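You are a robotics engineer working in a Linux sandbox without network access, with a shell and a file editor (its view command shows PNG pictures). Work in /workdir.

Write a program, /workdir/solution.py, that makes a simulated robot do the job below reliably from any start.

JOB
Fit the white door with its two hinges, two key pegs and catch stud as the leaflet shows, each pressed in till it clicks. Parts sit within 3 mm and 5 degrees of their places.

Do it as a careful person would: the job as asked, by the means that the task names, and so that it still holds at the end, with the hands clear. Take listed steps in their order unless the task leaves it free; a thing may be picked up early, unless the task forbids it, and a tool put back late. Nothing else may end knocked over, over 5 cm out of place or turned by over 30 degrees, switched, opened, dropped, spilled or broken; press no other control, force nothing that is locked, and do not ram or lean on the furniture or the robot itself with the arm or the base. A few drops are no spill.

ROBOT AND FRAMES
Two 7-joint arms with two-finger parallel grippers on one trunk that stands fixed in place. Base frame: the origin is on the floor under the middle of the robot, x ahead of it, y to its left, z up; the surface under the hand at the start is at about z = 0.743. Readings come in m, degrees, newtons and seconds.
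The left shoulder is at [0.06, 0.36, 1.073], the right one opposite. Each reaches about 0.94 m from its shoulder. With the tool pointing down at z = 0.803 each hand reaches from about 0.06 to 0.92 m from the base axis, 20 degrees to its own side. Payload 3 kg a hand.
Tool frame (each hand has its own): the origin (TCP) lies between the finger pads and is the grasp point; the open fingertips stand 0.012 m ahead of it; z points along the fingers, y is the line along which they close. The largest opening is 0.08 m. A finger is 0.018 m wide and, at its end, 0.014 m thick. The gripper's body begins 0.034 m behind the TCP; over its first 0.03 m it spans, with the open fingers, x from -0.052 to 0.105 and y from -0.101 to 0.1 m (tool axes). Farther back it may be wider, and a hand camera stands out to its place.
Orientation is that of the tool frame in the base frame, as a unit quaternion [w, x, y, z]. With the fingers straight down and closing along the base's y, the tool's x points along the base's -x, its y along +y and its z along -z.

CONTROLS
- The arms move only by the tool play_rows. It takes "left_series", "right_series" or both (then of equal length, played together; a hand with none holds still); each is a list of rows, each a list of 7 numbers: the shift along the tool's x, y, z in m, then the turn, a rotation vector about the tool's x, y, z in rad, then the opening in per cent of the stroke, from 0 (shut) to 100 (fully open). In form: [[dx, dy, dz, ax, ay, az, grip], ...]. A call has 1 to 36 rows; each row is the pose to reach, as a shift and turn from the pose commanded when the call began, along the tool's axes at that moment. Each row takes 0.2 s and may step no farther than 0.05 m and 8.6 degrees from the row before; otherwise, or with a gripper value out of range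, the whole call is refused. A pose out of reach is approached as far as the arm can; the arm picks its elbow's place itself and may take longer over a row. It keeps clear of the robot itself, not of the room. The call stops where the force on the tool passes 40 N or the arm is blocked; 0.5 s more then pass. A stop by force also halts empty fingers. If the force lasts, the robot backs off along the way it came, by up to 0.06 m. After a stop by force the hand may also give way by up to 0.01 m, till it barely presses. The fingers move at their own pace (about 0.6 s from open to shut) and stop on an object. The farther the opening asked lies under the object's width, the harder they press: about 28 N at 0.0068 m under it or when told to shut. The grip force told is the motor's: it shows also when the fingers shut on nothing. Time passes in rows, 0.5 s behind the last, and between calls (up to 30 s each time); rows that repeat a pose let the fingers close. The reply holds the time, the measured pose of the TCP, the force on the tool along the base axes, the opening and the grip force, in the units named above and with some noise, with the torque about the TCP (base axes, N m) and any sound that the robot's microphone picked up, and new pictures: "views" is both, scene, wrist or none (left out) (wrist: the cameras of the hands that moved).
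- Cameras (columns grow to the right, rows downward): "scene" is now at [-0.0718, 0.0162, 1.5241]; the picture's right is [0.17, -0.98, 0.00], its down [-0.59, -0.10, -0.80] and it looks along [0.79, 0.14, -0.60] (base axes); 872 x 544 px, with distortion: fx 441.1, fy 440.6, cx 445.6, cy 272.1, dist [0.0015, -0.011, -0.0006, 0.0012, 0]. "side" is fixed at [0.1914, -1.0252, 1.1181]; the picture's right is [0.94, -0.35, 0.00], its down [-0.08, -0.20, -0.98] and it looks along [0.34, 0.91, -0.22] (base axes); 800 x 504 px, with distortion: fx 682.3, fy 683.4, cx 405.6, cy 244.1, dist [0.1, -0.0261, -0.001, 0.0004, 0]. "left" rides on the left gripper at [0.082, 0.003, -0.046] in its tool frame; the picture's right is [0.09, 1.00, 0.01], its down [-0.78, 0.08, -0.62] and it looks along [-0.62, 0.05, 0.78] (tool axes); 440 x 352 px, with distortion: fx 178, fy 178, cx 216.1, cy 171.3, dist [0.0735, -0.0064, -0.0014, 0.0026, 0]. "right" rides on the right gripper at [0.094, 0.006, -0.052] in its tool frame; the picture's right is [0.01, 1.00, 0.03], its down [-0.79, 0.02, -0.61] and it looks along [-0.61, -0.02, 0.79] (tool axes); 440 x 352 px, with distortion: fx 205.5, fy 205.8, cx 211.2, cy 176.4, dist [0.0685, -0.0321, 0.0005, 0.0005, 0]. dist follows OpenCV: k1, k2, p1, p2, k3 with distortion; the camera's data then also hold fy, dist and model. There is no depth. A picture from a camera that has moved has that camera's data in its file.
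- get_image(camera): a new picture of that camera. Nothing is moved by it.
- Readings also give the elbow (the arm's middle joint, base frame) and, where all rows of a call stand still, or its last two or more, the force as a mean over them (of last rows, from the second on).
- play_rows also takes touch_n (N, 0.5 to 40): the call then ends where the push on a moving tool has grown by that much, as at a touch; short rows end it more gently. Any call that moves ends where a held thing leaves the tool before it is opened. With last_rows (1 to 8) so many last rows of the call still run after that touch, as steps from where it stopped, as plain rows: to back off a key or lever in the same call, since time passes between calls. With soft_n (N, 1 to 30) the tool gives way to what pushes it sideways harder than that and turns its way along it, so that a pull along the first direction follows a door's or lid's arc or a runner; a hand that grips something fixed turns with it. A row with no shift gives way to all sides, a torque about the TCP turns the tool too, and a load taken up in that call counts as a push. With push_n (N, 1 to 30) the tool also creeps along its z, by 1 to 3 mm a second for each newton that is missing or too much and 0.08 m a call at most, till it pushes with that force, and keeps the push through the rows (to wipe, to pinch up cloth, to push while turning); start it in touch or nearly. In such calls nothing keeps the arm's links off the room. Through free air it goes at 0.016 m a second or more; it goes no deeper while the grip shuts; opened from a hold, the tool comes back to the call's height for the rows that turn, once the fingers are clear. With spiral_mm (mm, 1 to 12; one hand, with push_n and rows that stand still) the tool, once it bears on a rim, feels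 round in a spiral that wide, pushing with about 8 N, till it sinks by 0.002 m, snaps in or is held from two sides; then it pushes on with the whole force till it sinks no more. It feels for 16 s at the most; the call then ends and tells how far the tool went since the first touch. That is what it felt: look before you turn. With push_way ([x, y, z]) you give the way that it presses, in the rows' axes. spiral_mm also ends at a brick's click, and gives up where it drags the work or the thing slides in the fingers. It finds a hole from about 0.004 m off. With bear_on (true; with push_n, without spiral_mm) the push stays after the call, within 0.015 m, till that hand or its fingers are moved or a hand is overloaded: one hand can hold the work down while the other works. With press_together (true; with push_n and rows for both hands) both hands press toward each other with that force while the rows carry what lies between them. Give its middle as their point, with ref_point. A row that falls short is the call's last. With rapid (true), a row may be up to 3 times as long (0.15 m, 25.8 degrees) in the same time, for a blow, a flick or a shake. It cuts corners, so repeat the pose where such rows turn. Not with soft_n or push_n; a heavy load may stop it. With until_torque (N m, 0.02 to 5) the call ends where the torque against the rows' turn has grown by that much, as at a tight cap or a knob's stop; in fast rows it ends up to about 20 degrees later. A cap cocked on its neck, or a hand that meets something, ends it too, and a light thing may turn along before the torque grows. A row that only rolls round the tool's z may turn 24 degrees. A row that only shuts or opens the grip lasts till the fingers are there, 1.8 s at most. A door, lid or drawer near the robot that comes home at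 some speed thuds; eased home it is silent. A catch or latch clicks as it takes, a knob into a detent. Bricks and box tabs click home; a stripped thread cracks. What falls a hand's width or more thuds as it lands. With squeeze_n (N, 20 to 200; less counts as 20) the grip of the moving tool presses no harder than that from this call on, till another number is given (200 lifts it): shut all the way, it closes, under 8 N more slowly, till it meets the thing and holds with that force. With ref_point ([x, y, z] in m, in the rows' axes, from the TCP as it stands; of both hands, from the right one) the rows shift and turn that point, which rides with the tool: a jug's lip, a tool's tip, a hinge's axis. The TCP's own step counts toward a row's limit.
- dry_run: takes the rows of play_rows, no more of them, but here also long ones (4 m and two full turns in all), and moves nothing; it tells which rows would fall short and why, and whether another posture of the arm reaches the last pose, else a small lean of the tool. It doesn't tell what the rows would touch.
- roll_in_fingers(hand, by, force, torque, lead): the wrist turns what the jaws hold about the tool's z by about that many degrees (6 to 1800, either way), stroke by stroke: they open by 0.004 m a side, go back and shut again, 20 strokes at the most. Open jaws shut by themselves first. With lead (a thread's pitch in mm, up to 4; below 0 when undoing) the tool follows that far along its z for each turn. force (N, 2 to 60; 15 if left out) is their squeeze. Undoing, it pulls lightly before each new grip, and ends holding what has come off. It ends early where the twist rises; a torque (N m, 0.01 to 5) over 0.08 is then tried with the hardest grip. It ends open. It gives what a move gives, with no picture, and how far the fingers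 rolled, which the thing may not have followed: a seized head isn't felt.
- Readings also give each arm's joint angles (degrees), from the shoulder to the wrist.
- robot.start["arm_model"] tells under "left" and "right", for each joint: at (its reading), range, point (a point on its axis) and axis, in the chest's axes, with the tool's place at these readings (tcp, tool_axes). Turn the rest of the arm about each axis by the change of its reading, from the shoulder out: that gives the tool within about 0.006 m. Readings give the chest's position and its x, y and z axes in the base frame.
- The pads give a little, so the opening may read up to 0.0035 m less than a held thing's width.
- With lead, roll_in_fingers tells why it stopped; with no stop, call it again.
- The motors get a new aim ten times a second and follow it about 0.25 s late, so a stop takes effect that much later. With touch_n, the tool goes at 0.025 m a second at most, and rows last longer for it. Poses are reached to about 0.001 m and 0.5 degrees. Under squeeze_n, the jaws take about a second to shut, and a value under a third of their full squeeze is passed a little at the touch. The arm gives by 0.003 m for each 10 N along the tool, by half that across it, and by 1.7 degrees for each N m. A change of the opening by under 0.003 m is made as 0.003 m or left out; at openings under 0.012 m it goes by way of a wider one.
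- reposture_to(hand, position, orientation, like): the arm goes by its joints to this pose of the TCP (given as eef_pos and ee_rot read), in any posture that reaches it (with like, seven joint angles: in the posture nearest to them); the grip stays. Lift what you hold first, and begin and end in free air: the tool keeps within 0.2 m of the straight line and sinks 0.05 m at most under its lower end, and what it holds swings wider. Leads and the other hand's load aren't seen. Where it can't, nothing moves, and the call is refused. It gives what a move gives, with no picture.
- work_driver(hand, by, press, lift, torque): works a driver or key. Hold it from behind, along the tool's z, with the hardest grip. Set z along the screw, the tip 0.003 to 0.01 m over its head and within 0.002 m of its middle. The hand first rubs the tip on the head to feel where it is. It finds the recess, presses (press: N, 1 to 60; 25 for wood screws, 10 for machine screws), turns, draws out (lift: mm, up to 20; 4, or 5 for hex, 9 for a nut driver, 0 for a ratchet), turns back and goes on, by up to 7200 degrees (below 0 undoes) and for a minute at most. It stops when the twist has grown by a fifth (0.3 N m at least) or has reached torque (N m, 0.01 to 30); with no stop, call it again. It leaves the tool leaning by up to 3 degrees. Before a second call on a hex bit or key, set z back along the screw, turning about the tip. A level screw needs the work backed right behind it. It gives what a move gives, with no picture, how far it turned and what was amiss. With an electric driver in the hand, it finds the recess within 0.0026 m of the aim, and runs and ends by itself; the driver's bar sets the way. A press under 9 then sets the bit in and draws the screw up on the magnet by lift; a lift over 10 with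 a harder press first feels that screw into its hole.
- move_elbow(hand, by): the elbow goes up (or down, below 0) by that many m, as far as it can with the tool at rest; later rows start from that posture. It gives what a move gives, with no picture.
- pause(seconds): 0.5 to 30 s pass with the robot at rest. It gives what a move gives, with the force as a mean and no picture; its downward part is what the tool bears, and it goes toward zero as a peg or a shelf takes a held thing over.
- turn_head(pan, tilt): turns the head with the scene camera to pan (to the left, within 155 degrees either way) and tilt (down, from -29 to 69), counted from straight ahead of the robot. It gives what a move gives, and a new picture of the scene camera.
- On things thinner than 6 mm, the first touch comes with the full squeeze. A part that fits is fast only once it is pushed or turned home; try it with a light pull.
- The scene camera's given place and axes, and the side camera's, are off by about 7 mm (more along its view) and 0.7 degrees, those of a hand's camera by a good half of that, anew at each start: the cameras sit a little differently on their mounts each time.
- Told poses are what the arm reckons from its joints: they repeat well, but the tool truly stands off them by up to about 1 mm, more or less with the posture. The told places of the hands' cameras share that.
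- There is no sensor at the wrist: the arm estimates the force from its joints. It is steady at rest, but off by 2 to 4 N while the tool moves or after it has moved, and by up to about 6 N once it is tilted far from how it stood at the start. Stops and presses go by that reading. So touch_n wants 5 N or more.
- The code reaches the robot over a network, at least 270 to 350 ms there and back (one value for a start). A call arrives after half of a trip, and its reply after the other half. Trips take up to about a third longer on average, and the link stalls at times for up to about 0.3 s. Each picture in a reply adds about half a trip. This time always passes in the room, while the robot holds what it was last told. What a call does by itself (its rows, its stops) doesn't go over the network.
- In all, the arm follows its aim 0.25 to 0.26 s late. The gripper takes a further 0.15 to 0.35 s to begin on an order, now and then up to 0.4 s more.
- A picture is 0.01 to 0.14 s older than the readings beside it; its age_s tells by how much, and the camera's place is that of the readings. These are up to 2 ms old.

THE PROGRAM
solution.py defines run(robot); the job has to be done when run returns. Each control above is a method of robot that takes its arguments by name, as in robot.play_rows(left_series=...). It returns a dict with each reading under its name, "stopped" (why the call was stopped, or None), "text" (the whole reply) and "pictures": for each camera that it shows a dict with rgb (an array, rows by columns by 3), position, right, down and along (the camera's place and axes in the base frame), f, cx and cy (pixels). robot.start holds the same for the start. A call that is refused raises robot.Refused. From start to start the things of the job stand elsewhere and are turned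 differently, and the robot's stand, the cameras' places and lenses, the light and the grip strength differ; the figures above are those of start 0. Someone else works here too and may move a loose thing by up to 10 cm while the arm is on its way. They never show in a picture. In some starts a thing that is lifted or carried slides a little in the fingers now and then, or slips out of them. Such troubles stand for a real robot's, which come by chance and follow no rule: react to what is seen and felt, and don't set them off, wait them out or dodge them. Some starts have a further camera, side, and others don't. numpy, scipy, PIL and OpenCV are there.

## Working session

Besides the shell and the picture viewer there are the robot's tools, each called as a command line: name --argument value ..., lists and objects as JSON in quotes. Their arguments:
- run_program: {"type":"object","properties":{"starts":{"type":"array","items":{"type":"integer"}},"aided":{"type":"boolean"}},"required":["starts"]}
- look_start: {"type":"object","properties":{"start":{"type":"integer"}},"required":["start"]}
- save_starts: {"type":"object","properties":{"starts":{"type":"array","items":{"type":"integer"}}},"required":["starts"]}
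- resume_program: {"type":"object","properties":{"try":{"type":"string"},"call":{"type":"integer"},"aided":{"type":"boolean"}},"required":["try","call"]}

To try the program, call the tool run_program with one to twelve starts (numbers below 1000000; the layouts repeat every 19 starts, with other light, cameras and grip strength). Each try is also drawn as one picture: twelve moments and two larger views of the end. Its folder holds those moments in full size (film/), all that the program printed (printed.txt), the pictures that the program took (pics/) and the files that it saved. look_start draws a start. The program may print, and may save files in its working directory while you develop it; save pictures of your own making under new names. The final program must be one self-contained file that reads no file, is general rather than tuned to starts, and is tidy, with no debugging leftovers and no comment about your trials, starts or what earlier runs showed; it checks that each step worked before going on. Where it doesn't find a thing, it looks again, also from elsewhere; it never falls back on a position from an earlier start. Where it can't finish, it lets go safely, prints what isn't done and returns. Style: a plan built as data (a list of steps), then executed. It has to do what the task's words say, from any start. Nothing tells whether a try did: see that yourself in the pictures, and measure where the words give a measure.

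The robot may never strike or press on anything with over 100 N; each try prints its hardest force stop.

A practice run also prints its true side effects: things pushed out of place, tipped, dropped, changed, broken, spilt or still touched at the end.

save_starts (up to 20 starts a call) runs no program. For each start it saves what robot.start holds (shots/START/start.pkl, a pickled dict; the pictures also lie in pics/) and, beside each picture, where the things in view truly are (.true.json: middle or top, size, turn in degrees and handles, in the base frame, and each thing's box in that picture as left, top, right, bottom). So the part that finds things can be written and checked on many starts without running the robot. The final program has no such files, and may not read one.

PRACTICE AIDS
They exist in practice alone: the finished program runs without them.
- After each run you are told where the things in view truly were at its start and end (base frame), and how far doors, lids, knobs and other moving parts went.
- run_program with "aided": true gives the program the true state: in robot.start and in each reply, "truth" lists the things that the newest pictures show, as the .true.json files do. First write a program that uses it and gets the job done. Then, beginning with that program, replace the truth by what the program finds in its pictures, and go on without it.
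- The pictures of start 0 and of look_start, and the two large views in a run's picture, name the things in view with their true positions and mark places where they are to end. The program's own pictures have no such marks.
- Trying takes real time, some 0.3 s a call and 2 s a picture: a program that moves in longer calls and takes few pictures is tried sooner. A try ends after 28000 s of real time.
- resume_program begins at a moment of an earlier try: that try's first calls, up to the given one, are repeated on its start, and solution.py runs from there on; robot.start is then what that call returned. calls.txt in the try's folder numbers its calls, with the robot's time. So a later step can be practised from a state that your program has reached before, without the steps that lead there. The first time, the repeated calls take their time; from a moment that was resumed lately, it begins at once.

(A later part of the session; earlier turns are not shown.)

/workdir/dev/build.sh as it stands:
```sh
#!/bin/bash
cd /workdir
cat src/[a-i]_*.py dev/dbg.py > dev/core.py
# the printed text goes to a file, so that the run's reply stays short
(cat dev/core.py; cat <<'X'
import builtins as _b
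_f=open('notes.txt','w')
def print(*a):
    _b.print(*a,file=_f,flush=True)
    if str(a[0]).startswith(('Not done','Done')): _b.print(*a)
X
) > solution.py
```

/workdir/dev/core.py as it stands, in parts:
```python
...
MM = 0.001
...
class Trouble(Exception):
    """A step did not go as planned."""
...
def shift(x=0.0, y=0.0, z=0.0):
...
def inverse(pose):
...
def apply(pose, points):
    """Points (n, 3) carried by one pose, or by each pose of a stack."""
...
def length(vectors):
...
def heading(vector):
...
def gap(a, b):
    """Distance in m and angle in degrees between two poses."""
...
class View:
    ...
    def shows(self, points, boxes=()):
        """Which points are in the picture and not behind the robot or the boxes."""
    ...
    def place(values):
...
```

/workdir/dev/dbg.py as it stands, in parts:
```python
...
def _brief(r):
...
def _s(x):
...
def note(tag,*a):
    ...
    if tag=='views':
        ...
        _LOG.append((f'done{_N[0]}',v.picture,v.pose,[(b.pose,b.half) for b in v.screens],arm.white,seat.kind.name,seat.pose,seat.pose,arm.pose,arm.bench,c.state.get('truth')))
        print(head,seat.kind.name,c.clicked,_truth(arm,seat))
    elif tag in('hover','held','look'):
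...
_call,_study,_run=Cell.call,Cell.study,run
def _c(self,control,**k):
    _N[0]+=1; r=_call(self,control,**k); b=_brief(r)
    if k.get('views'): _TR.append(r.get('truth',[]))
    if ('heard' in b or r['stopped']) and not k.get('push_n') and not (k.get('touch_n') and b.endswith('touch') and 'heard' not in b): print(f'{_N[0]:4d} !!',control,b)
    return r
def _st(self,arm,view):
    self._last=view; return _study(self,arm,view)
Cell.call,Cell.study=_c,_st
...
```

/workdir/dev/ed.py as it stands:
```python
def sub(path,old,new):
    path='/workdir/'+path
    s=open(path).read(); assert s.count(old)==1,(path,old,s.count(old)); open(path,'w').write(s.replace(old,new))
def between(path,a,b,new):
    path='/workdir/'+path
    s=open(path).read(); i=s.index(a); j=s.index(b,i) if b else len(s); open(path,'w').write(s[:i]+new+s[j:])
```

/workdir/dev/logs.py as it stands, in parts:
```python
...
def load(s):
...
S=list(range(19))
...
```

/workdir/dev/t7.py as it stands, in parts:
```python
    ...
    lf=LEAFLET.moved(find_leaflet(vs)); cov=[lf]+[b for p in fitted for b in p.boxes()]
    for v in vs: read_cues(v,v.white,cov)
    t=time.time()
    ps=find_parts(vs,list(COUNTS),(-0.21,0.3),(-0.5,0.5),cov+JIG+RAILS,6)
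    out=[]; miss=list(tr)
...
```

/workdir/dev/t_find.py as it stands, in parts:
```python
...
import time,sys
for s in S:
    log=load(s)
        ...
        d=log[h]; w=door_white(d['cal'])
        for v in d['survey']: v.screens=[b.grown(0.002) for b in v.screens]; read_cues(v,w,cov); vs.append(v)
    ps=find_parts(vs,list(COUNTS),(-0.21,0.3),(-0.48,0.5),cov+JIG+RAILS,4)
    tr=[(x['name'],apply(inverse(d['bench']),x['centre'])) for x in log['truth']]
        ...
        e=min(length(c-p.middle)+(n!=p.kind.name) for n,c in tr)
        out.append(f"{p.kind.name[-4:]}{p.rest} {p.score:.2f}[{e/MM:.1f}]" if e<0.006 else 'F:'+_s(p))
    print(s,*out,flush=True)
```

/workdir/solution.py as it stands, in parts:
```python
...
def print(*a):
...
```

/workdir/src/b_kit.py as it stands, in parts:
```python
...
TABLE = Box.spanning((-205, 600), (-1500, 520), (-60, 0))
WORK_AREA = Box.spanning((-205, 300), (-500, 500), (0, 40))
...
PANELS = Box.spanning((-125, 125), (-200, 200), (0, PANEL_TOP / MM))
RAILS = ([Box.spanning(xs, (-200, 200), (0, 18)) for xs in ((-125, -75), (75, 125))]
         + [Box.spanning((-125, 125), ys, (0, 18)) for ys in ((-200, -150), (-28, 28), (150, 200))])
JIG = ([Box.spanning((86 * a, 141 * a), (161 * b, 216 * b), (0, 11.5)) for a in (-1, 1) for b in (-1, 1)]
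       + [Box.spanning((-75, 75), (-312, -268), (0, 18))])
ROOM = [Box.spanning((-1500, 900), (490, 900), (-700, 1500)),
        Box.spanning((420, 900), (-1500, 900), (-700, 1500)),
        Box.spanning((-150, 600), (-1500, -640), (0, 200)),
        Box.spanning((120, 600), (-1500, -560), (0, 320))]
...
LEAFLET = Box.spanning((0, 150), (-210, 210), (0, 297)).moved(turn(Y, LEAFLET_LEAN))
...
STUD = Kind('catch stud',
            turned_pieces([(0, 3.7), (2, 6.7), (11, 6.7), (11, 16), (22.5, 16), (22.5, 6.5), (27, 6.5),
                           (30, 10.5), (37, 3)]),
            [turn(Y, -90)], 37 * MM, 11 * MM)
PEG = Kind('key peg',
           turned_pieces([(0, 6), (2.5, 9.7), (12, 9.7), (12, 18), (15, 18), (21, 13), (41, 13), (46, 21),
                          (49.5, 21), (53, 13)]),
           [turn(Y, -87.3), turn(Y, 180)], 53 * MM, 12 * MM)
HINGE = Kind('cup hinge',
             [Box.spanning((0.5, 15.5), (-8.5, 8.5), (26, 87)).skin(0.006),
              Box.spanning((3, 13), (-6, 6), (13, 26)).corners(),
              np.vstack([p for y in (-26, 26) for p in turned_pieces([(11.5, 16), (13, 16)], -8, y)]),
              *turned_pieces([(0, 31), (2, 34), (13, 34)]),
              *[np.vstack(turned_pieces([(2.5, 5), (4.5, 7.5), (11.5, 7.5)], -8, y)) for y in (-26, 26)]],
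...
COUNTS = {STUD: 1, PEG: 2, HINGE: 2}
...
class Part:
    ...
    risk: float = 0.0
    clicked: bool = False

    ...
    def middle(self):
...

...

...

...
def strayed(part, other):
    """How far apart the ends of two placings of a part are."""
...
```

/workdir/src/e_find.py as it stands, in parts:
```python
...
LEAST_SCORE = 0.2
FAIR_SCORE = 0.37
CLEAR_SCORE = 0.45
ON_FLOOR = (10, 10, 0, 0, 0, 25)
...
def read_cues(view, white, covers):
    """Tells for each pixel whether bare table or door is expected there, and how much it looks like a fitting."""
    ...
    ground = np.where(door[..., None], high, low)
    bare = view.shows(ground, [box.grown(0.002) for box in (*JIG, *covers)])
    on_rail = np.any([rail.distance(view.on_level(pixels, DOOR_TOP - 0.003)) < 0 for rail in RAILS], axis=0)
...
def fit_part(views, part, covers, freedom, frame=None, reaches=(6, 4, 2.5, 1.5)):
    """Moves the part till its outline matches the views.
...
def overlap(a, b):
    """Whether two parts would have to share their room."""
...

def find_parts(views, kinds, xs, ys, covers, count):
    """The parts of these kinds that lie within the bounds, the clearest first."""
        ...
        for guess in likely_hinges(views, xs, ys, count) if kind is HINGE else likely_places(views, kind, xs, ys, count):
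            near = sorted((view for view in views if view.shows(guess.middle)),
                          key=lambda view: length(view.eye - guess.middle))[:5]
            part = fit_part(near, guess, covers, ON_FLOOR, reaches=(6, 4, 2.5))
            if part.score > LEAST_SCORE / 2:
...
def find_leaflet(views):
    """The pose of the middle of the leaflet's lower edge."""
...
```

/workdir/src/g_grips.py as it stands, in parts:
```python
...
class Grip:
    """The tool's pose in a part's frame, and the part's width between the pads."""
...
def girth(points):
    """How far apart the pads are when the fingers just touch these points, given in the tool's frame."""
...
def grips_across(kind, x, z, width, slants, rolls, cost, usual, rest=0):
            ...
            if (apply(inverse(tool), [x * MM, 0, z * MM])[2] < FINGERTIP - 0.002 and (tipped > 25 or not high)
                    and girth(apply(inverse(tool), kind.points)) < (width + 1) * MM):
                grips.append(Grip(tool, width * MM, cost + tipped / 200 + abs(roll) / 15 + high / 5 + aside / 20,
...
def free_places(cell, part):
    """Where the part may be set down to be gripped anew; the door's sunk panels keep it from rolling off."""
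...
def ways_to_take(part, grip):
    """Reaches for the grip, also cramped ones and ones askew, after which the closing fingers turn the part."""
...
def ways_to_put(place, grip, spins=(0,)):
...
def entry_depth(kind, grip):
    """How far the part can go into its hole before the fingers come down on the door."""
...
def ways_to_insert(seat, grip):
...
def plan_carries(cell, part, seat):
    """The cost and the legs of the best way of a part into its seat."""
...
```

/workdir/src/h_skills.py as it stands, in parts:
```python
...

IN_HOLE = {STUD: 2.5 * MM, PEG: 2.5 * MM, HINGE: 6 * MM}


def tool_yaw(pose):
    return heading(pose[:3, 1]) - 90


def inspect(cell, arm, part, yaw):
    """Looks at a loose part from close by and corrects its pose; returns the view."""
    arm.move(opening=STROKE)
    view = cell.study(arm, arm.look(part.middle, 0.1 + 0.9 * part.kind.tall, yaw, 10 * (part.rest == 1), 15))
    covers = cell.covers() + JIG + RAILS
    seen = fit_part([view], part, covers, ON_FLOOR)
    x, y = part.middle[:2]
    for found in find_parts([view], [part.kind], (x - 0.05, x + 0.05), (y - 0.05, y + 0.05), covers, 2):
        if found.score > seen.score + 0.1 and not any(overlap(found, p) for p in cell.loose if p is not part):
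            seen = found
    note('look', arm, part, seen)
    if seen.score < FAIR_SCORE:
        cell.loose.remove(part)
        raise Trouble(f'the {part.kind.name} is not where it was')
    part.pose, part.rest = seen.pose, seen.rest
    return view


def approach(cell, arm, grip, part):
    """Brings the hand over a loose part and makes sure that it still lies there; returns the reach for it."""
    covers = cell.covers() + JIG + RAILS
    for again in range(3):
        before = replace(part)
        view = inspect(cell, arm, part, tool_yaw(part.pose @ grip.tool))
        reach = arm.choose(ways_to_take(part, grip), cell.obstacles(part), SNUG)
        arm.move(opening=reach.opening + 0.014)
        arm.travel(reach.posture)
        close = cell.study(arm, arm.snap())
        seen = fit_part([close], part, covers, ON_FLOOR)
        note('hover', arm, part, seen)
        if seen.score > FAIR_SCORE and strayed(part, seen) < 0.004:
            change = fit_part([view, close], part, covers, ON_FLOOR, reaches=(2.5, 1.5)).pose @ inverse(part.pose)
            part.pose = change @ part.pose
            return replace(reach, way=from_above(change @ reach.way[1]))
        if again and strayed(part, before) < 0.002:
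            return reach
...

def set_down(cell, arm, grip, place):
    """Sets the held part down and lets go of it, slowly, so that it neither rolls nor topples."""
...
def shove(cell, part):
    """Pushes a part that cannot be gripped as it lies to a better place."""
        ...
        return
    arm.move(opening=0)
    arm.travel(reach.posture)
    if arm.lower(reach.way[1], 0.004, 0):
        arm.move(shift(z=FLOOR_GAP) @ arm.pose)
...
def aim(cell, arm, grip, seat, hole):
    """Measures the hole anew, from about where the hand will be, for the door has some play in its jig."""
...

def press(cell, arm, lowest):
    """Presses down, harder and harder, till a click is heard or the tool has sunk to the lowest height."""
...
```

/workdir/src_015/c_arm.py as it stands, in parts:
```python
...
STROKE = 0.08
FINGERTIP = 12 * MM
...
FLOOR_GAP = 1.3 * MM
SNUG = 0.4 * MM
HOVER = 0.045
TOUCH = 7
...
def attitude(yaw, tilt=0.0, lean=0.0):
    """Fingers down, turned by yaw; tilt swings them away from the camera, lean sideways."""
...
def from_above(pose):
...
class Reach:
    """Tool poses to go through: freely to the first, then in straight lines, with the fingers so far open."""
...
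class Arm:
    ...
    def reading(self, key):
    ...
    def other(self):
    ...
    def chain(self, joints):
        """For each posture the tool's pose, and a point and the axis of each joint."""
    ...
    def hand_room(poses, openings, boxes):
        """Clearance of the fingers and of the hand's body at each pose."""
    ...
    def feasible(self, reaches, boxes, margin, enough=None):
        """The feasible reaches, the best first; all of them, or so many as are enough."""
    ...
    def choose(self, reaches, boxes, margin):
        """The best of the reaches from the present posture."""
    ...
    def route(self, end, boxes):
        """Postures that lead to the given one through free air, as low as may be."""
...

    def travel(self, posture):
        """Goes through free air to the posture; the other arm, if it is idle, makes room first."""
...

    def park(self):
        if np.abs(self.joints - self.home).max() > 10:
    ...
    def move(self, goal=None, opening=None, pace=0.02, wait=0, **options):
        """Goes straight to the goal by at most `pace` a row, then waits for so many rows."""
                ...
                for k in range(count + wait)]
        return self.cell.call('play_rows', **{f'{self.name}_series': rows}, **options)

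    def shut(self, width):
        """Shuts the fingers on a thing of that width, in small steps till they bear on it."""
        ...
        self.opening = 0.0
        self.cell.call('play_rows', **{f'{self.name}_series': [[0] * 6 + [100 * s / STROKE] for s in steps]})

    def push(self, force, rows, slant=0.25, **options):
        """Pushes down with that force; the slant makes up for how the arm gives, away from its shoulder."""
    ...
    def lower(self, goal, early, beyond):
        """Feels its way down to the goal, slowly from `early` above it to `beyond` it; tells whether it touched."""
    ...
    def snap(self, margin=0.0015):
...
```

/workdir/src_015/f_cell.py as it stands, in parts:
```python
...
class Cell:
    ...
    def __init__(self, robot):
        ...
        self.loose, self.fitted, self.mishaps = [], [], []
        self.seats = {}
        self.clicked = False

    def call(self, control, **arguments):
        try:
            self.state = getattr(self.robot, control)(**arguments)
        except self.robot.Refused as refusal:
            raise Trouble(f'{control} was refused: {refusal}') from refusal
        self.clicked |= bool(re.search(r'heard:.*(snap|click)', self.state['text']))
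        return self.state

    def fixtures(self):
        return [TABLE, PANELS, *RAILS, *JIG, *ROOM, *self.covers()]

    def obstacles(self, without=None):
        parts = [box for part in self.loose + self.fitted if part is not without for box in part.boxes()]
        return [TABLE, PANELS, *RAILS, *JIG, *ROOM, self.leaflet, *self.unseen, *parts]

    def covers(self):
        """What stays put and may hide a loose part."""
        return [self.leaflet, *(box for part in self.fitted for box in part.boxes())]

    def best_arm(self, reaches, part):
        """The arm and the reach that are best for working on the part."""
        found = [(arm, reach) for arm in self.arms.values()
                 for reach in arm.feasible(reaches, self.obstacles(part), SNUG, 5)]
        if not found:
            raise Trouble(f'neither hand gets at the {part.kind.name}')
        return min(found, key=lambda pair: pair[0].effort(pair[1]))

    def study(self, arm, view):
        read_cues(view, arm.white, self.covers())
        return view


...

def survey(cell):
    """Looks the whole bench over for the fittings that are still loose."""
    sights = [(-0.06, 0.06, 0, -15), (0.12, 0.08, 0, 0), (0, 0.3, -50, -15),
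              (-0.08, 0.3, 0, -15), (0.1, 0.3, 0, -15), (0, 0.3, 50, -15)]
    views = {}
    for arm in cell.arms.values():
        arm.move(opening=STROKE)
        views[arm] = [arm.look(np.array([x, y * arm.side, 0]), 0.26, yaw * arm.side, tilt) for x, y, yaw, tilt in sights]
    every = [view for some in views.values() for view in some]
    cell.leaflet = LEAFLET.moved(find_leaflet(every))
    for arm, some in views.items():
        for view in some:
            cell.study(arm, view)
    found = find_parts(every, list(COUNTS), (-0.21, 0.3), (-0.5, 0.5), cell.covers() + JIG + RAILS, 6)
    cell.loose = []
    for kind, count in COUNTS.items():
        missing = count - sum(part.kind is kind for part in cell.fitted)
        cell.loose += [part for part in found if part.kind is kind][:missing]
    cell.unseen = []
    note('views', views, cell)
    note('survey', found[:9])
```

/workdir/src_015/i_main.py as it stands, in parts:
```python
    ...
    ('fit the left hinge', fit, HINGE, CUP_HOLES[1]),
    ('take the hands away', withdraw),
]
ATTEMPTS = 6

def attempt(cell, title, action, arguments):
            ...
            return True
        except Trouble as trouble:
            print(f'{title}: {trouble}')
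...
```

```bash
cd /workdir/dev; cat > /tmp/e1.py <<'EOF'
from ed import *
sub('src/g_grips.py','''                    and girth(apply(inverse(tool), kind.points)) < (width + 1) * MM):''','''                    and 0.9 * width * bool(aside) <= girth(apply(inverse(tool), kind.points)) / MM < width + 1):''')
# ---- arm
between('src/c_arm.py','    def travel(self','    def park(self','''    def call(self, control, **arguments):
        state = self.cell.call(control, **arguments)
        if self.load and ('left the tool' in (state['stopped'] or '') or self.reading('width') < 0.003):
            name, self.load = self.load.kind.name, None
            raise Trouble(f'the {name} has slipped out of the fingers')
        return state

    def swing(self, joints, splits=2):
        """Goes by the joints to the posture, in shorter legs where the robot finds no way."""
        goal = self.chain(joints)[0][0]
        pose = self.bench @ goal
        try:
            self.call('reposture_to', hand=self.name, position=pose[:3, 3].tolist(), like=joints.tolist(),
                      orientation=np.roll(Rotation.from_matrix(pose[:3, :3]).as_quat(), 1).tolist())
        except self.cell.robot.Refused:
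            if splits:
                self.swing((self.joints + joints) / 2, splits - 1)
                self.swing(joints, splits - 1)
            else:
                self.move(goal, touch_n=2 * TOUCH)
        if gap(self.pose, goal)[0] > 0.01:
            raise Trouble(f'the {self.name} arm did not get through: {self.cell.state["stopped"]}')

    def travel(self, posture):
        """Goes through free air to the posture; the other arm, if it is idle, makes room first."""
        if not self.other.load and posture is not self.home:
            self.other.park()
        for joints in self.route(posture, self.cell.obstacles()):
            self.swing(joints)

''')
sub('src/c_arm.py',"return self.cell.call('play_rows', **{f'{self.name}_series': rows}, **options)\n","""return self.call('play_rows', **{f'{self.name}_series': rows}, **options)

    def can_spread(self, pose, *openings):
        \"\"\"Whether the fingers are free at that pose from one opening to the other.\"\"\"
        return self.hand_room(np.tile(pose, (9, 1, 1)), np.linspace(*openings, 9), self.cell.obstacles())[0].min() > 0.004

    def spread(self, opening):
        \"\"\"Sets the empty fingers to that opening, high enough for them to be free.\"\"\"
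        width = self.reading('width')
        if abs(opening - width) > 0.002:
            rise = next(rise for rise in itertools.count(0, 0.02) if self.can_spread(shift(z=rise) @ self.pose, width, opening) or rise > 0.1)
            if rise:
                self.move(shift(z=rise) @ self.pose, pace=0.008)
            self.move(opening=opening)
""")
sub('src/c_arm.py',"self.cell.call('play_rows', **{f'{self.name}_series': [[0]","self.call('play_rows', **{f'{self.name}_series': [[0]")
# ---- cell
between('src/f_cell.py','        self.seats = {}','    def fixtures','''        self.seats, self.seat_at_work = {}, None
        self.surveys = 0

    @property
    def clock(self):
        return self.state['clock']

    def call(self, control, **arguments):
        """Works a control, and listens for a part that clicks home or one that comes loose."""
        self.state = getattr(self.robot, control)(**arguments)
        if re.search(r'heard:.*pop', self.state['text']):
            for seat in self.seats.values():
                seat.home = False
        if re.search(r'heard:.*(snap|click)', self.state['text']) and self.seat_at_work:
            self.seat_at_work.home = True
        return self.state

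''')
sub('src/b_kit.py','clicked: bool','home: bool')
between('src/f_cell.py','    def fixtures','    def best_arm','''    def covers(self):
        """What stays put and may hide a loose part."""
        return [*RAILS, *JIG, self.leaflet, *(box for part in self.fitted for box in part.boxes())]

    def fixtures(self):
        return [TABLE, PANELS, *ROOM, *self.covers()]

    def obstacles(self, without=None):
        parts = [box for part in self.loose + self.fitted if part is not without for box in part.boxes()]
        return [TABLE, PANELS, *RAILS, *JIG, *ROOM, self.leaflet, *self.unseen, *parts]

''')
sub('src/f_cell.py',"read_cues(view, arm.white, self.covers())","read_cues(view, arm.white, self.covers()[len(RAILS):])")
sub('src/e_find.py',"for box in (*JIG, *covers)]","for box in covers]")
between('src/f_cell.py','def survey',None,'''def survey(cell):
    """Looks the whole bench over for the fittings that are still loose, each time from somewhat elsewhere."""
    sights = [(-0.06, 0.06, 0, -15), (0.12, 0.08, 0, 0), (0, 0.3, -50, -15),
              (-0.08, 0.3, 0, -15), (0.1, 0.3, 0, -15), (0, 0.3, 50, -15)]
    swing, outward = ((0, 0), (20, -0.03), (-20, 0.06))[cell.surveys % 3]
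    cell.surveys += 1
    views = {}
    for arm in sorted(cell.arms.values(), key=lambda arm: arm.pose[2, 3]):
        arm.spread(STROKE)
        views[arm] = [arm.look(np.array([x, (y + outward) * arm.side, 0]), 0.26, yaw * arm.side + swing, tilt)
                      for x, y, yaw, tilt in sights]
    cell.leaflet = LEAFLET.moved(find_leaflet([view for some in views.values() for view in some]))
    every = [cell.study(arm, view) for arm, some in views.items() for view in some]
    found = [part for part in find_parts(every, list(COUNTS), (-0.21, 0.3), (-0.48, 0.5), cell.covers(), 4)
             if cell.leaflet.distance(part.middle) > 0.01 or part.score > CLEAR_SCORE]
    for seat in cell.seats.values():
        if seat not in cell.fitted and not any(overlap(part, seat) for part in found if part.rest == 1 and part.kind is HINGE):
            standing = fit_part(nearest_views(every, seat), seat, cell.covers(), (1, 1, 5, 5, 5, 1))
            note('standing', standing)
            cell.fitted += [seat] * int(standing.score > FAIR_SCORE)
    found = [part for part in found if not any(overlap(part, seat) for seat in cell.fitted)]
    cell.loose = []
    for kind, count in COUNTS.items():
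        missing = count - sum(part.kind is kind for part in cell.fitted)
        cell.loose += [part for part in found if part.kind is kind][:missing]
    cell.unseen = []
    note('views', views, cell)
    note('survey', found[:9])
''')
sub('src/e_find.py','''            near = sorted((view for view in views if view.shows(guess.middle)),
                          key=lambda view: length(view.eye - guess.middle))[:5]
''','''            near = nearest_views(views, guess)
''')
sub('src/e_find.py','def find_parts(','''def nearest_views(views, part):
    return sorted((view for view in views if view.shows(part.middle)), key=lambda view: length(view.eye - part.middle))[:5]


def find_parts(''')
# ---- skills
between('src/h_skills.py','IN_HOLE =','def set_down','''IN_HOLE = {STUD: 2.5 * MM, PEG: 2.5 * MM, HINGE: 6 * MM}
GRIPPING_TIME = 7.5


def tool_yaw(pose):
    return heading(pose[:3, 1]) - 90


def locate(cell, views, part, span):
    """The part as the views show it: where it is thought to be, or else within the span of there."""
    seen = fit_part(views, part, cell.covers(), ON_FLOOR)
    others = [other for other in cell.loose + cell.fitted if other is not part]
    for found in find_parts(views, [part.kind], *part.middle[:2, None] + (-span, span), cell.covers(), 3):
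        if (found.score > seen.score + 0.08 and (seen.score < CLEAR_SCORE or overlap(found, seen))
                and not any(overlap(found, other) for other in others)):
            return found
    return seen


def inspect(cell, arm, part, yaw):
    """Looks at a loose part from close by, from more sides if need be, and corrects its pose; returns the views."""
    arm.spread(STROKE)
    views = []
    for swing, farther in ((0, 0), (45, 0), (-45, 0.06), (0, 0.1)):
        distance = 0.1 + 0.9 * part.kind.tall + farther
        views.append(cell.study(arm, arm.look(part.middle, distance, yaw + swing, 10 * (part.rest == 1), 15)))
        for some, needed in ((views[-1:], CLEAR_SCORE), (views, FAIR_SCORE))[:len(views)]:
            seen = locate(cell, some, part, 0.11)
            note('look', arm, part, seen)
            if seen.score > needed:
                part.pose, part.rest = seen.pose, seen.rest
                return some
    raise Trouble(f'the {part.kind.name} is not where it was')


def creeping(cell, arm, part):
    """Watches a part under the hand; if it creeps on, puts it down as lying where it will be when it is gripped."""
    then = cell.clock
    cell.call('pause', seconds=1)
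    seen = locate(cell, [cell.study(arm, arm.snap())], part, 0.03)
    speed = (seen.middle - part.middle) * (1, 1, 0) / (cell.clock - then)
    note('hover', arm, part, seen)
    if seen.score < FAIR_SCORE or not 0.7 * MM < length(speed) < 7 * MM:
        return False
    part.pose = shift(*speed * GRIPPING_TIME) @ seen.pose
    return True


def approach(cell, arm, grip, part):
    """Brings the hand over a loose part and returns the reach for it, or None if it now calls for another grip."""
    for again in range(3):
        before = replace(part)
        views = inspect(cell, arm, part, tool_yaw(part.pose @ grip.tool))
        moved, boxes = strayed(part, before), cell.obstacles(part)
        reach = min(arm.feasible(ways_to_take(part, grip), boxes, SNUG, 5), key=arm.effort, default=None)
        if reach is None or (moved > 0.01 and reach.cost > 2.5):
            return None
        held = inverse(part.pose) @ reach.way[1]
        arm.spread(reach.opening + 0.014 * arm.can_spread(reach.way[0], reach.opening, reach.opening + 0.014))
        arm.travel(reach.posture)
        close = cell.study(arm, arm.snap())
        seen = locate(cell, [close], part, 0.03)
        note('hover', arm, part, seen)
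        if seen.score > FAIR_SCORE and strayed(part, seen) < 0.004:
            part.pose = fit_part([*views, close], part, cell.covers(), ON_FLOOR, reaches=(2.5, 1.5)).pose
            return replace(reach, way=from_above(part.pose @ held))
        if again and moved < 0.002:
            return reach
        if seen.score > CLEAR_SCORE and part.kind is not HINGE:
            part.pose = seen.pose
            if creeping(cell, arm, part):
                way = from_above(part.pose @ held)
                if arm.feasible([replace(reach, way=[arm.pose, *way])], boxes, SNUG):
                    return replace(reach, way=way)
    raise Trouble(f'the {part.kind.name} does not keep still')


def take(cell, arm, grip, part):
    """Grips a loose part and lifts it; tells whether it still lay right for that grip."""
    reach = approach(cell, arm, grip, part)
    if reach is None:
        return False
    above, goal = reach.way
    arm.move(above, reach.opening, wait=3)
    if arm.lower(goal, 0.004, 0):
        if arm.pose[2, 3] > goal[2, 3] + 0.0025:
            note('met', arm, goal)
            raise Trouble(f'the fingers met something beside the {part.kind.name}')
        arm.move(shift(z=FLOOR_GAP) @ arm.pose)
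    arm.shut(grip.width)
    note('shut', arm, grip.width)
    if not max(grip.width - 0.0055, 0.003) < arm.reading('width') < grip.width + 0.002:
        arm.move(opening=reach.opening, wait=2)
        raise Trouble(f'the {part.kind.name} is not squarely between the fingers')
    cell.loose.remove(part)
    arm.load = Part(part.kind, inverse(grip.tool), part.rest)
    arm.move(above, pace=0.008)
    return True


def check_load(cell, arm):
    """Looks whether a turned part has slid in the fingers."""
    view = cell.study(arm, arm.snap(-0.0015))
    held = replace(arm.load, pose=arm.pose @ arm.load.pose)
    seen = fit_part([view], held, [], (5, 1, 5, 0, 0, 0), arm.pose, (4, 2.5, 1.5, 1.5))
    note('held', arm, held, seen, view)
    slide = (seen.middle - held.middle) @ arm.pose[:3, :3] * (1, 0, 1)
    if seen.score > LEAST_SCORE and length(slide) > MM:
        arm.load.pose = shift(*slide * (1 - MM / length(slide))) @ arm.load.pose


''')
sub('src/h_skills.py','''    arm.travel(reach.posture)
    check_load(cell, arm)
    above, goal = from_above(place.pose @ inverse(arm.load.pose))
    arm.lower(goal, 0.006, 0.004)
    note('down', arm, goal)
    arm.move(opening=arm.reading('width') + 0.004, wait=4)
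    arm.load = None
    cell.loose.append(place)
''','''    arm.travel(reach.posture)
    above, goal = reach.way
    arm.lower(goal, 0.008, 0.005)
    note('down', arm, goal)
    arm.load = None
    cell.loose.append(place)
    arm.move(opening=arm.reading('width') + 0.004, wait=4)
''')
sub('src/h_skills.py','''    arm.move(opening=0)
    arm.travel(reach.posture)
    if arm.lower(''','''    arm.spread(0)
    arm.travel(reach.posture)
    if arm.lower(''')
sub('src/h_skills.py','''    arm.move(opening=STROKE)
    for swing in (0, 40):''','''    arm.spread(STROKE)
    for swing in (0, 40):''')
between('src/h_skills.py','def press(',None,'''def press(arm, seat, lowest):
    """Presses down, harder and harder, till a click is heard or the tool has sunk to the lowest height."""
    for force in (12, 18, 24, 30, 30):
        if not seat.home and arm.pose[2, 3] > lowest:
            arm.push(force, 7)
            note('push', arm, force)
    if not seat.home and arm.pose[2, 3] > lowest:
        arm.move(shift(z=-0.012) @ arm.pose, pace=0.4 * MM, touch_n=34)
        note('push', arm, 34)


def insert(cell, arm, grip, seat):
    """Brings the held part into its hole, pushes it as far as the fingers can go, and lets go."""
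    kind = seat.kind
    reach = arm.choose(ways_to_insert(seat, grip), cell.obstacles(), SNUG)
    arm.travel(reach.posture)
    if kind is not HINGE:
        check_load(cell, arm)
    goal = reach.way[1] @ inverse(arm.load.pose @ grip.tool)
    entry = entry_depth(kind, grip)

    def depth():
        return entry + goal[2, 3] - arm.pose[2, 3]

    arm.move(shift(z=entry + 0.012) @ goal, pace=0.006, touch_n=TOUCH)
    touched = arm.lower(goal, entry + 0.003, 0.004 * (entry == kind.sunk))
    note('entered', arm, goal, depth())
    if depth() < -0.007 or (entry == kind.sunk and not touched):
        raise Trouble(f'the {kind.name} does not meet the door where it should')
    if depth() < IN_HOLE[kind]:
        arm.push(10, 6)
        note('rim', arm, goal, depth())
    if depth() < IN_HOLE[kind] and not seat.home:
        rim = depth()
        arm.push(12, 10, slant=0, spiral_mm=6)
        note('spiral', arm, goal, depth())
        if depth() - min(rim, 0) < IN_HOLE[kind] and not seat.home:
            raise Trouble(f'the {kind.name} does not go into its hole')
    press(arm, seat, goal[2, 3] + (-0.005 if entry == kind.sunk else 0.003))
    note('inserted', arm, goal, depth())
    arm.load = None
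    cell.fitted.append(seat)
    arm.move(opening=reach.opening, wait=3)
    arm.move(shift(z=HOVER) @ arm.pose, pace=0.008)


def press_home(cell, seat):
    """Presses on the top of a part that stands in its hole, with a fingertip, till it is home."""
    top = apply(seat.pose, [8 * MM * (seat.kind is HINGE), 0, seat.kind.tall])
    reaches = [Reach(abs(tilt) / 10, from_above(shift(*top) @ attitude(yaw, tilt) @ shift(0, -0.005, -FINGERTIP)), 0)
               for yaw in range(0, 360, 30) for tilt in (0, 12, 24, 36)]
    arm, reach = cell.best_arm(reaches, seat)
    above, goal = reach.way
    arm.spread(0)
    arm.travel(reach.posture)
    if arm.lower(goal, 0.012, 0.004):
        note('top', arm, goal)
        press(arm, seat, goal[2, 3] - 0.004)
        seat.home = seat.home or abs(arm.pose[2, 3] - goal[2, 3]) < 0.0015
    note('top', arm, goal)
    arm.move(above, pace=0.008)
    if not seat.home:
        cell.fitted.remove(seat)
        raise Trouble(f'the {seat.kind.name} has not clicked home')


def bring(cell, seat, hole):
    """Plans the way of a loose part into the seat and follows it, as long as the part lies as planned."""
    plans = [(*plan_carries(cell, part, seat), part) for part in cell.loose if part.kind is seat.kind]
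    if not plans:
        raise Trouble(f'no loose {seat.kind.name} is to be seen')
    _, carries, part = min(plans, key=lambda plan: plan[0] + 10 * (0 < plan[2].score < FAIR_SCORE))
    note('plan', carries)
    if not carries:
        shove(cell, part)
    for carry in carries:
        cell.mishaps.append((carry.arm, carry.grip))
        if carry.place is seat:
            aim(cell, carry.arm, carry.grip, seat, hole)
        taken = take(cell, carry.arm, carry.grip, part)
        if taken:
            part = carry.place
            (insert if part is seat else set_down)(cell, carry.arm, carry.grip, part)
        cell.mishaps.pop()
        if not taken:
            return


def fit(cell, kind, hole):
    """Fits one part of that kind into the hole, unless one is home there."""
    seat = cell.seat_at_work = cell.seats.setdefault(hole, Part(kind, kind.seat(hole)))
    if cell.unseen:
        survey(cell)
    for _ in range(5):
        if seat not in cell.fitted:
            bring(cell, seat, hole)
    if seat not in cell.fitted:
        raise Trouble(f'the {kind.name} cannot be gripped')
    if not seat.home:
        press_home(cell, seat)
    note('RESULT', cell, seat)


def secure(cell):
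    """Goes over the fittings again if one has been heard to come loose."""
    for hole, seat in cell.seats.items():
        if not seat.home:
            fit(cell, seat.kind, hole)
    if not all(seat.home for seat in cell.seats.values()):
        raise Trouble('a fitting has come loose')


def let_go(cell):
    """Takes the hands up from the work and sets down what they hold."""
    for arm in cell.arms.values():
        if arm.pose[2, 3] < 0.12:
            arm.move(shift(z=HOVER) @ arm.pose, pace=0.008)
        if arm.load:
            grip = Grip(inverse(arm.load.pose), arm.reading('width'))
            reaches = [reach for place in free_places(cell, arm.load) for reach in ways_to_put(place, grip)]
            set_down(cell, arm, grip, arm.choose(reaches, cell.obstacles(), SNUG).note[0])
    cell.unseen = [WORK_AREA]


def withdraw(cell):
    if any(arm.load for arm in cell.arms.values()):
        let_go(cell)
    for arm in cell.arms.values():
        arm.park()
''')
sub('src/i_main.py',"    ('take the hands away', withdraw),\n]\nATTEMPTS = 6","    ('make sure that all is home', secure),\n    ('take the hands away', withdraw),\n]\nATTEMPTS = 8")
sub('src/i_main.py',"except Trouble as trouble","except (Trouble, cell.robot.Refused) as trouble")
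sub('dev/dbg.py',"c.clicked","seat.home")
sub('dev/dbg.py',"    _N[0]+=1; r=_call(self,control,**k); b=_brief(r)\n","""    _N[0]+=1
    try: r=_call(self,control,**k)
    except self.robot.Refused as e:
        print(f'{_N[0]:4d} !! refused',control,e); raise
    b=_brief(r)
""")
sub('dev/t_find.py',"read_cues(v,w,cov)","read_cues(v,w,cov+JIG)")
sub('dev/t_find.py',"else 'F:'+_s(p))","else 'F:'+_s(p)+f'<{cov[0].distance(p.middle)/MM:.0f}>')")
sub('dev/t_find.py',"for s in S:","for s in S[int(sys.argv[1])::2]:")
sub('dev/t7.py',"read_cues(v,v.white,cov)","read_cues(v,v.white,cov+JIG)")
sub('dev/t7.py',"(-0.5,0.5),cov+JIG+RAILS,6)","(-0.48,0.5),cov+JIG+RAILS,4)")
EOF
PYTHONPATH=. python /tmp/e1.py; ./build.sh; (python t_find.py 0 > o1.txt & python t_find.py 1 > o2.txt; wait); cat o1.txt o2.txt | sort -n
```

```text
Traceback (most recent call last):
  File "/workdir/dev/t_find.py", line 10, in <module>
    ps=find_parts(vs,list(COUNTS),(-0.21,0.3),(-0.48,0.5),cov+JIG+RAILS,4)
  File "/workdir/dev/core.py", line 1117, in find_parts
    fits += [part] + [replace(leaning, score=leaning.score - 0.07)] * (strayed(part, leaning) > 0.004)
                     ~~~~~~~~~~~~~~~~~~~~~~~~~~~~~~~~~~~~~~~~~~~~~~~^~~~~~~~~~~~~~~~~~~~~~~~~~~~~~~~~~
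TypeError: can't multiply sequence by non-int of type 'numpy.bool'
Traceback (most recent call last):
  File "/workdir/dev/t_find.py", line 10, in <module>
    ps=find_parts(vs,list(COUNTS),(-0.21,0.3),(-0.48,0.5),cov+JIG+RAILS,4)
  File "/workdir/dev/core.py", line 1117, in find_parts
    fits += [part] + [replace(leaning, score=leaning.score - 0.07)] * (strayed(part, leaning) > 0.004)
                     ~~~~~~~~~~~~~~~~~~~~~~~~~~~~~~~~~~~~~~~~~~~~~~~^~~~~~~~~~~~~~~~~~~~~~~~~~~~~~~~~~
TypeError: can't multiply sequence by non-int of type 'numpy.bool'
```

```bash
cd /workdir/dev; cat > /tmp/e1.py <<'EOF'
from ed import *
sub('src/e_find.py','''                fits += [part] + [replace(leaning, score=leaning.score - 0.07)] * (strayed(part, leaning) > 0.004)
''','''                fits.append(part)
                if strayed(part, leaning) > 0.004:
                    fits.append(replace(leaning, score=leaning.score - 0.07))
''')
sub('src/f_cell.py','''            cell.fitted += [seat] * int(standing.score > FAIR_SCORE)
''','''            if standing.score > FAIR_SCORE:
                cell.fitted.append(seat)
''')
EOF
PYTHONPATH=. python /tmp/e1.py; ./build.sh; (python t_find.py 0 > o1.txt & python t_find.py 1 > o2.txt; wait); cat o1.txt o2.txt | sort -n
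```

```text
0  peg0 0.78[0.7] stud0 0.76[0.6]  peg0 0.74[0.6] inge0 0.70[0.1] inge0 0.63[1.0] F:inge0(49,302,-158)0.23<217> F:inge2(151,-269,-95)0.23<21>
1 inge0 0.79[1.9]  peg0 0.75[1.4] stud0 0.74[0.9] inge0 0.69[1.6]  peg0 0.66[1.5] F:stud0(279,199,30)0.29<14>
2  peg0 0.80[1.2] inge0 0.80[0.5] stud0 0.74[0.5]  peg0 0.70[0.9] inge0 0.60[0.9] F:stud0(243,211,9)0.27<10>
3 stud0 0.84[0.8] inge0 0.82[0.6]  peg0 0.77[0.7] inge0 0.73[0.5]  peg0 0.69[1.5] F:stud0(220,190,177)0.27<14>
4 inge0 0.72[1.4] inge0 0.68[1.5] stud0 0.62[1.6]  peg0 0.58[1.3]  peg0 0.51[1.4] F:stud0(241,169,10)0.32<14> F:stud0(273,167,-175)0.25<10>
5  peg0 0.83[1.8] inge0 0.76[2.3]  peg0 0.76[2.0] stud0 0.74[1.1] inge0 0.56[2.4]
6 inge0 0.78[1.9] inge0 0.76[2.1]  peg0 0.69[1.4] stud0 0.67[1.5]  peg0 0.65[1.8] F:peg1(89,-269,-160)0.25<210>
7  peg0 0.87[1.4] stud0 0.77[1.0]  peg0 0.70[0.8] inge0 0.69[1.5] inge0 0.67[1.2]
8 inge0 0.73[0.3] inge0 0.71[0.0]  peg0 0.71[0.4]  peg0 0.71[0.4] stud0 0.67[1.1] F:peg1(32,-265,164)0.24<231>
9 stud0 0.75[0.9] inge0 0.73[0.7]  peg0 0.73[0.9]  peg0 0.68[1.6] inge0 0.67[0.6] F:stud0(249,198,-0)0.31<7>
10  peg0 0.87[1.3]  peg0 0.81[1.1] stud0 0.78[0.5] inge0 0.71[0.8] inge0 0.63[0.6]
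11 inge0 0.78[0.9]  peg0 0.75[1.4]  peg0 0.72[1.9] stud0 0.70[1.1] inge0 0.50[0.8]
12 inge0 0.81[1.3] stud0 0.77[0.8] inge0 0.73[0.8]  peg0 0.73[0.8]  peg0 0.63[0.6] F:stud0(206,198,23)0.24<14> F:inge0(-55,-366,1)0.21<259>
13 inge0 0.75[0.5]  peg0 0.74[0.5]  peg0 0.72[1.1] inge0 0.72[1.1] stud0 0.66[0.7]
14  peg0 0.87[1.9] inge0 0.77[1.9] stud0 0.73[0.9]  peg0 0.69[2.5] inge0 0.56[2.0] F:stud0(247,199,3)0.29<14> F:stud0(280,202,24)0.22<12>
15 stud0 0.81[2.3] inge0 0.78[2.0]  peg0 0.69[2.5]  peg0 0.68[2.4] inge0 0.55[2.1] F:stud0(278,212,21)0.33<14> F:peg1(122,-149,159)0.23<101>
16 stud0 0.78[0.4] inge0 0.72[1.3]  peg0 0.66[1.0] inge0 0.57[1.6]  peg0 0.55[1.7] F:stud0(228,207,179)0.23<10>
17 inge0 0.82[1.2] stud0 0.81[1.4]  peg0 0.77[1.3]  peg0 0.71[1.4] inge0 0.68[1.2] F:inge1(215,268,93)0.34<4> F:inge1(177,285,-90)0.28<32>
18 inge0 0.81[1.5] inge0 0.79[1.7] stud0 0.75[1.2]  peg0 0.74[1.4]  peg0 0.74[2.1]
```

```bash
cd /workdir; sed -i 's/cell.leaflet.distance(part.middle) > 0.01 /cell.leaflet.distance(part.middle) > 0.025 /' src/f_cell.py; dev/build.sh; python -m pyflakes solution.py 2>&1 | head
```

```text
python3.13: No module named pyflakes
```

run_program --starts '[9,0]' --aided true

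```text
start 9: the program ran to its end; ended at 799 s after 343 calls; force stops 0; side effects: none; picture: runs/018_start9/film.png
truly, at the start (base frame, m): catch stud middle [0.684, -0.385, 0.753], turned -103.0 degrees; key peg middle [0.753, -0.486, 0.754], turned -126.0 degrees; key peg middle [0.755, -0.442, 0.754], turned -16.0 degrees; cup hinge middle [0.895, 0.087, 0.754], turned -16.0 degrees; cup hinge middle [0.779, 0.127, 0.754], turned 43.0 degrees; key cupboard door middle [0.728, -0.14, 0.754], turned -105.0 degrees
truly, at the end (base frame, m): catch stud middle [0.629, -0.114, 0.77], turned 180.0 degrees; key peg middle [0.762, -0.149, 0.778], turned -60.0 degrees; key peg middle [0.694, -0.131, 0.777], turned 167.0 degrees; cup hinge middle [0.86, -0.041, 0.795], turned -105.0 degrees; cup hinge middle [0.794, -0.292, 0.795], turned -105.0 degrees
Done: all five fittings have clicked home.

start 0: the program ran to its end; ended at 885 s after 378 calls; force stops 0; side effects: none; picture: runs/018_start0/film.png
truly, at the start (base frame, m): catch stud middle [0.71, -0.262, 0.751], turned 93.0 degrees; key peg middle [0.674, -0.165, 0.752], turned 175.0 degrees; key peg middle [0.656, -0.123, 0.752], turned 103.0 degrees; cup hinge middle [0.561, 0.511, 0.753], turned 144.0 degrees; cup hinge middle [0.752, 0.445, 0.753], turned 130.0 degrees; key cupboard door middle [0.729, 0.145, 0.752], turned -80.0 degrees
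truly, at the end (base frame, m): catch stud middle [0.628, 0.127, 0.769], turned -171.0 degrees; key peg middle [0.763, 0.15, 0.776], turned 160.0 degrees; key peg middle [0.694, 0.137, 0.776], turned 116.0 degrees; cup hinge middle [0.808, 0.289, 0.794], turned -81.0 degrees; cup hinge middle [0.851, 0.033, 0.794], turned -80.0 degrees
Done: all five fittings have clicked home.
```

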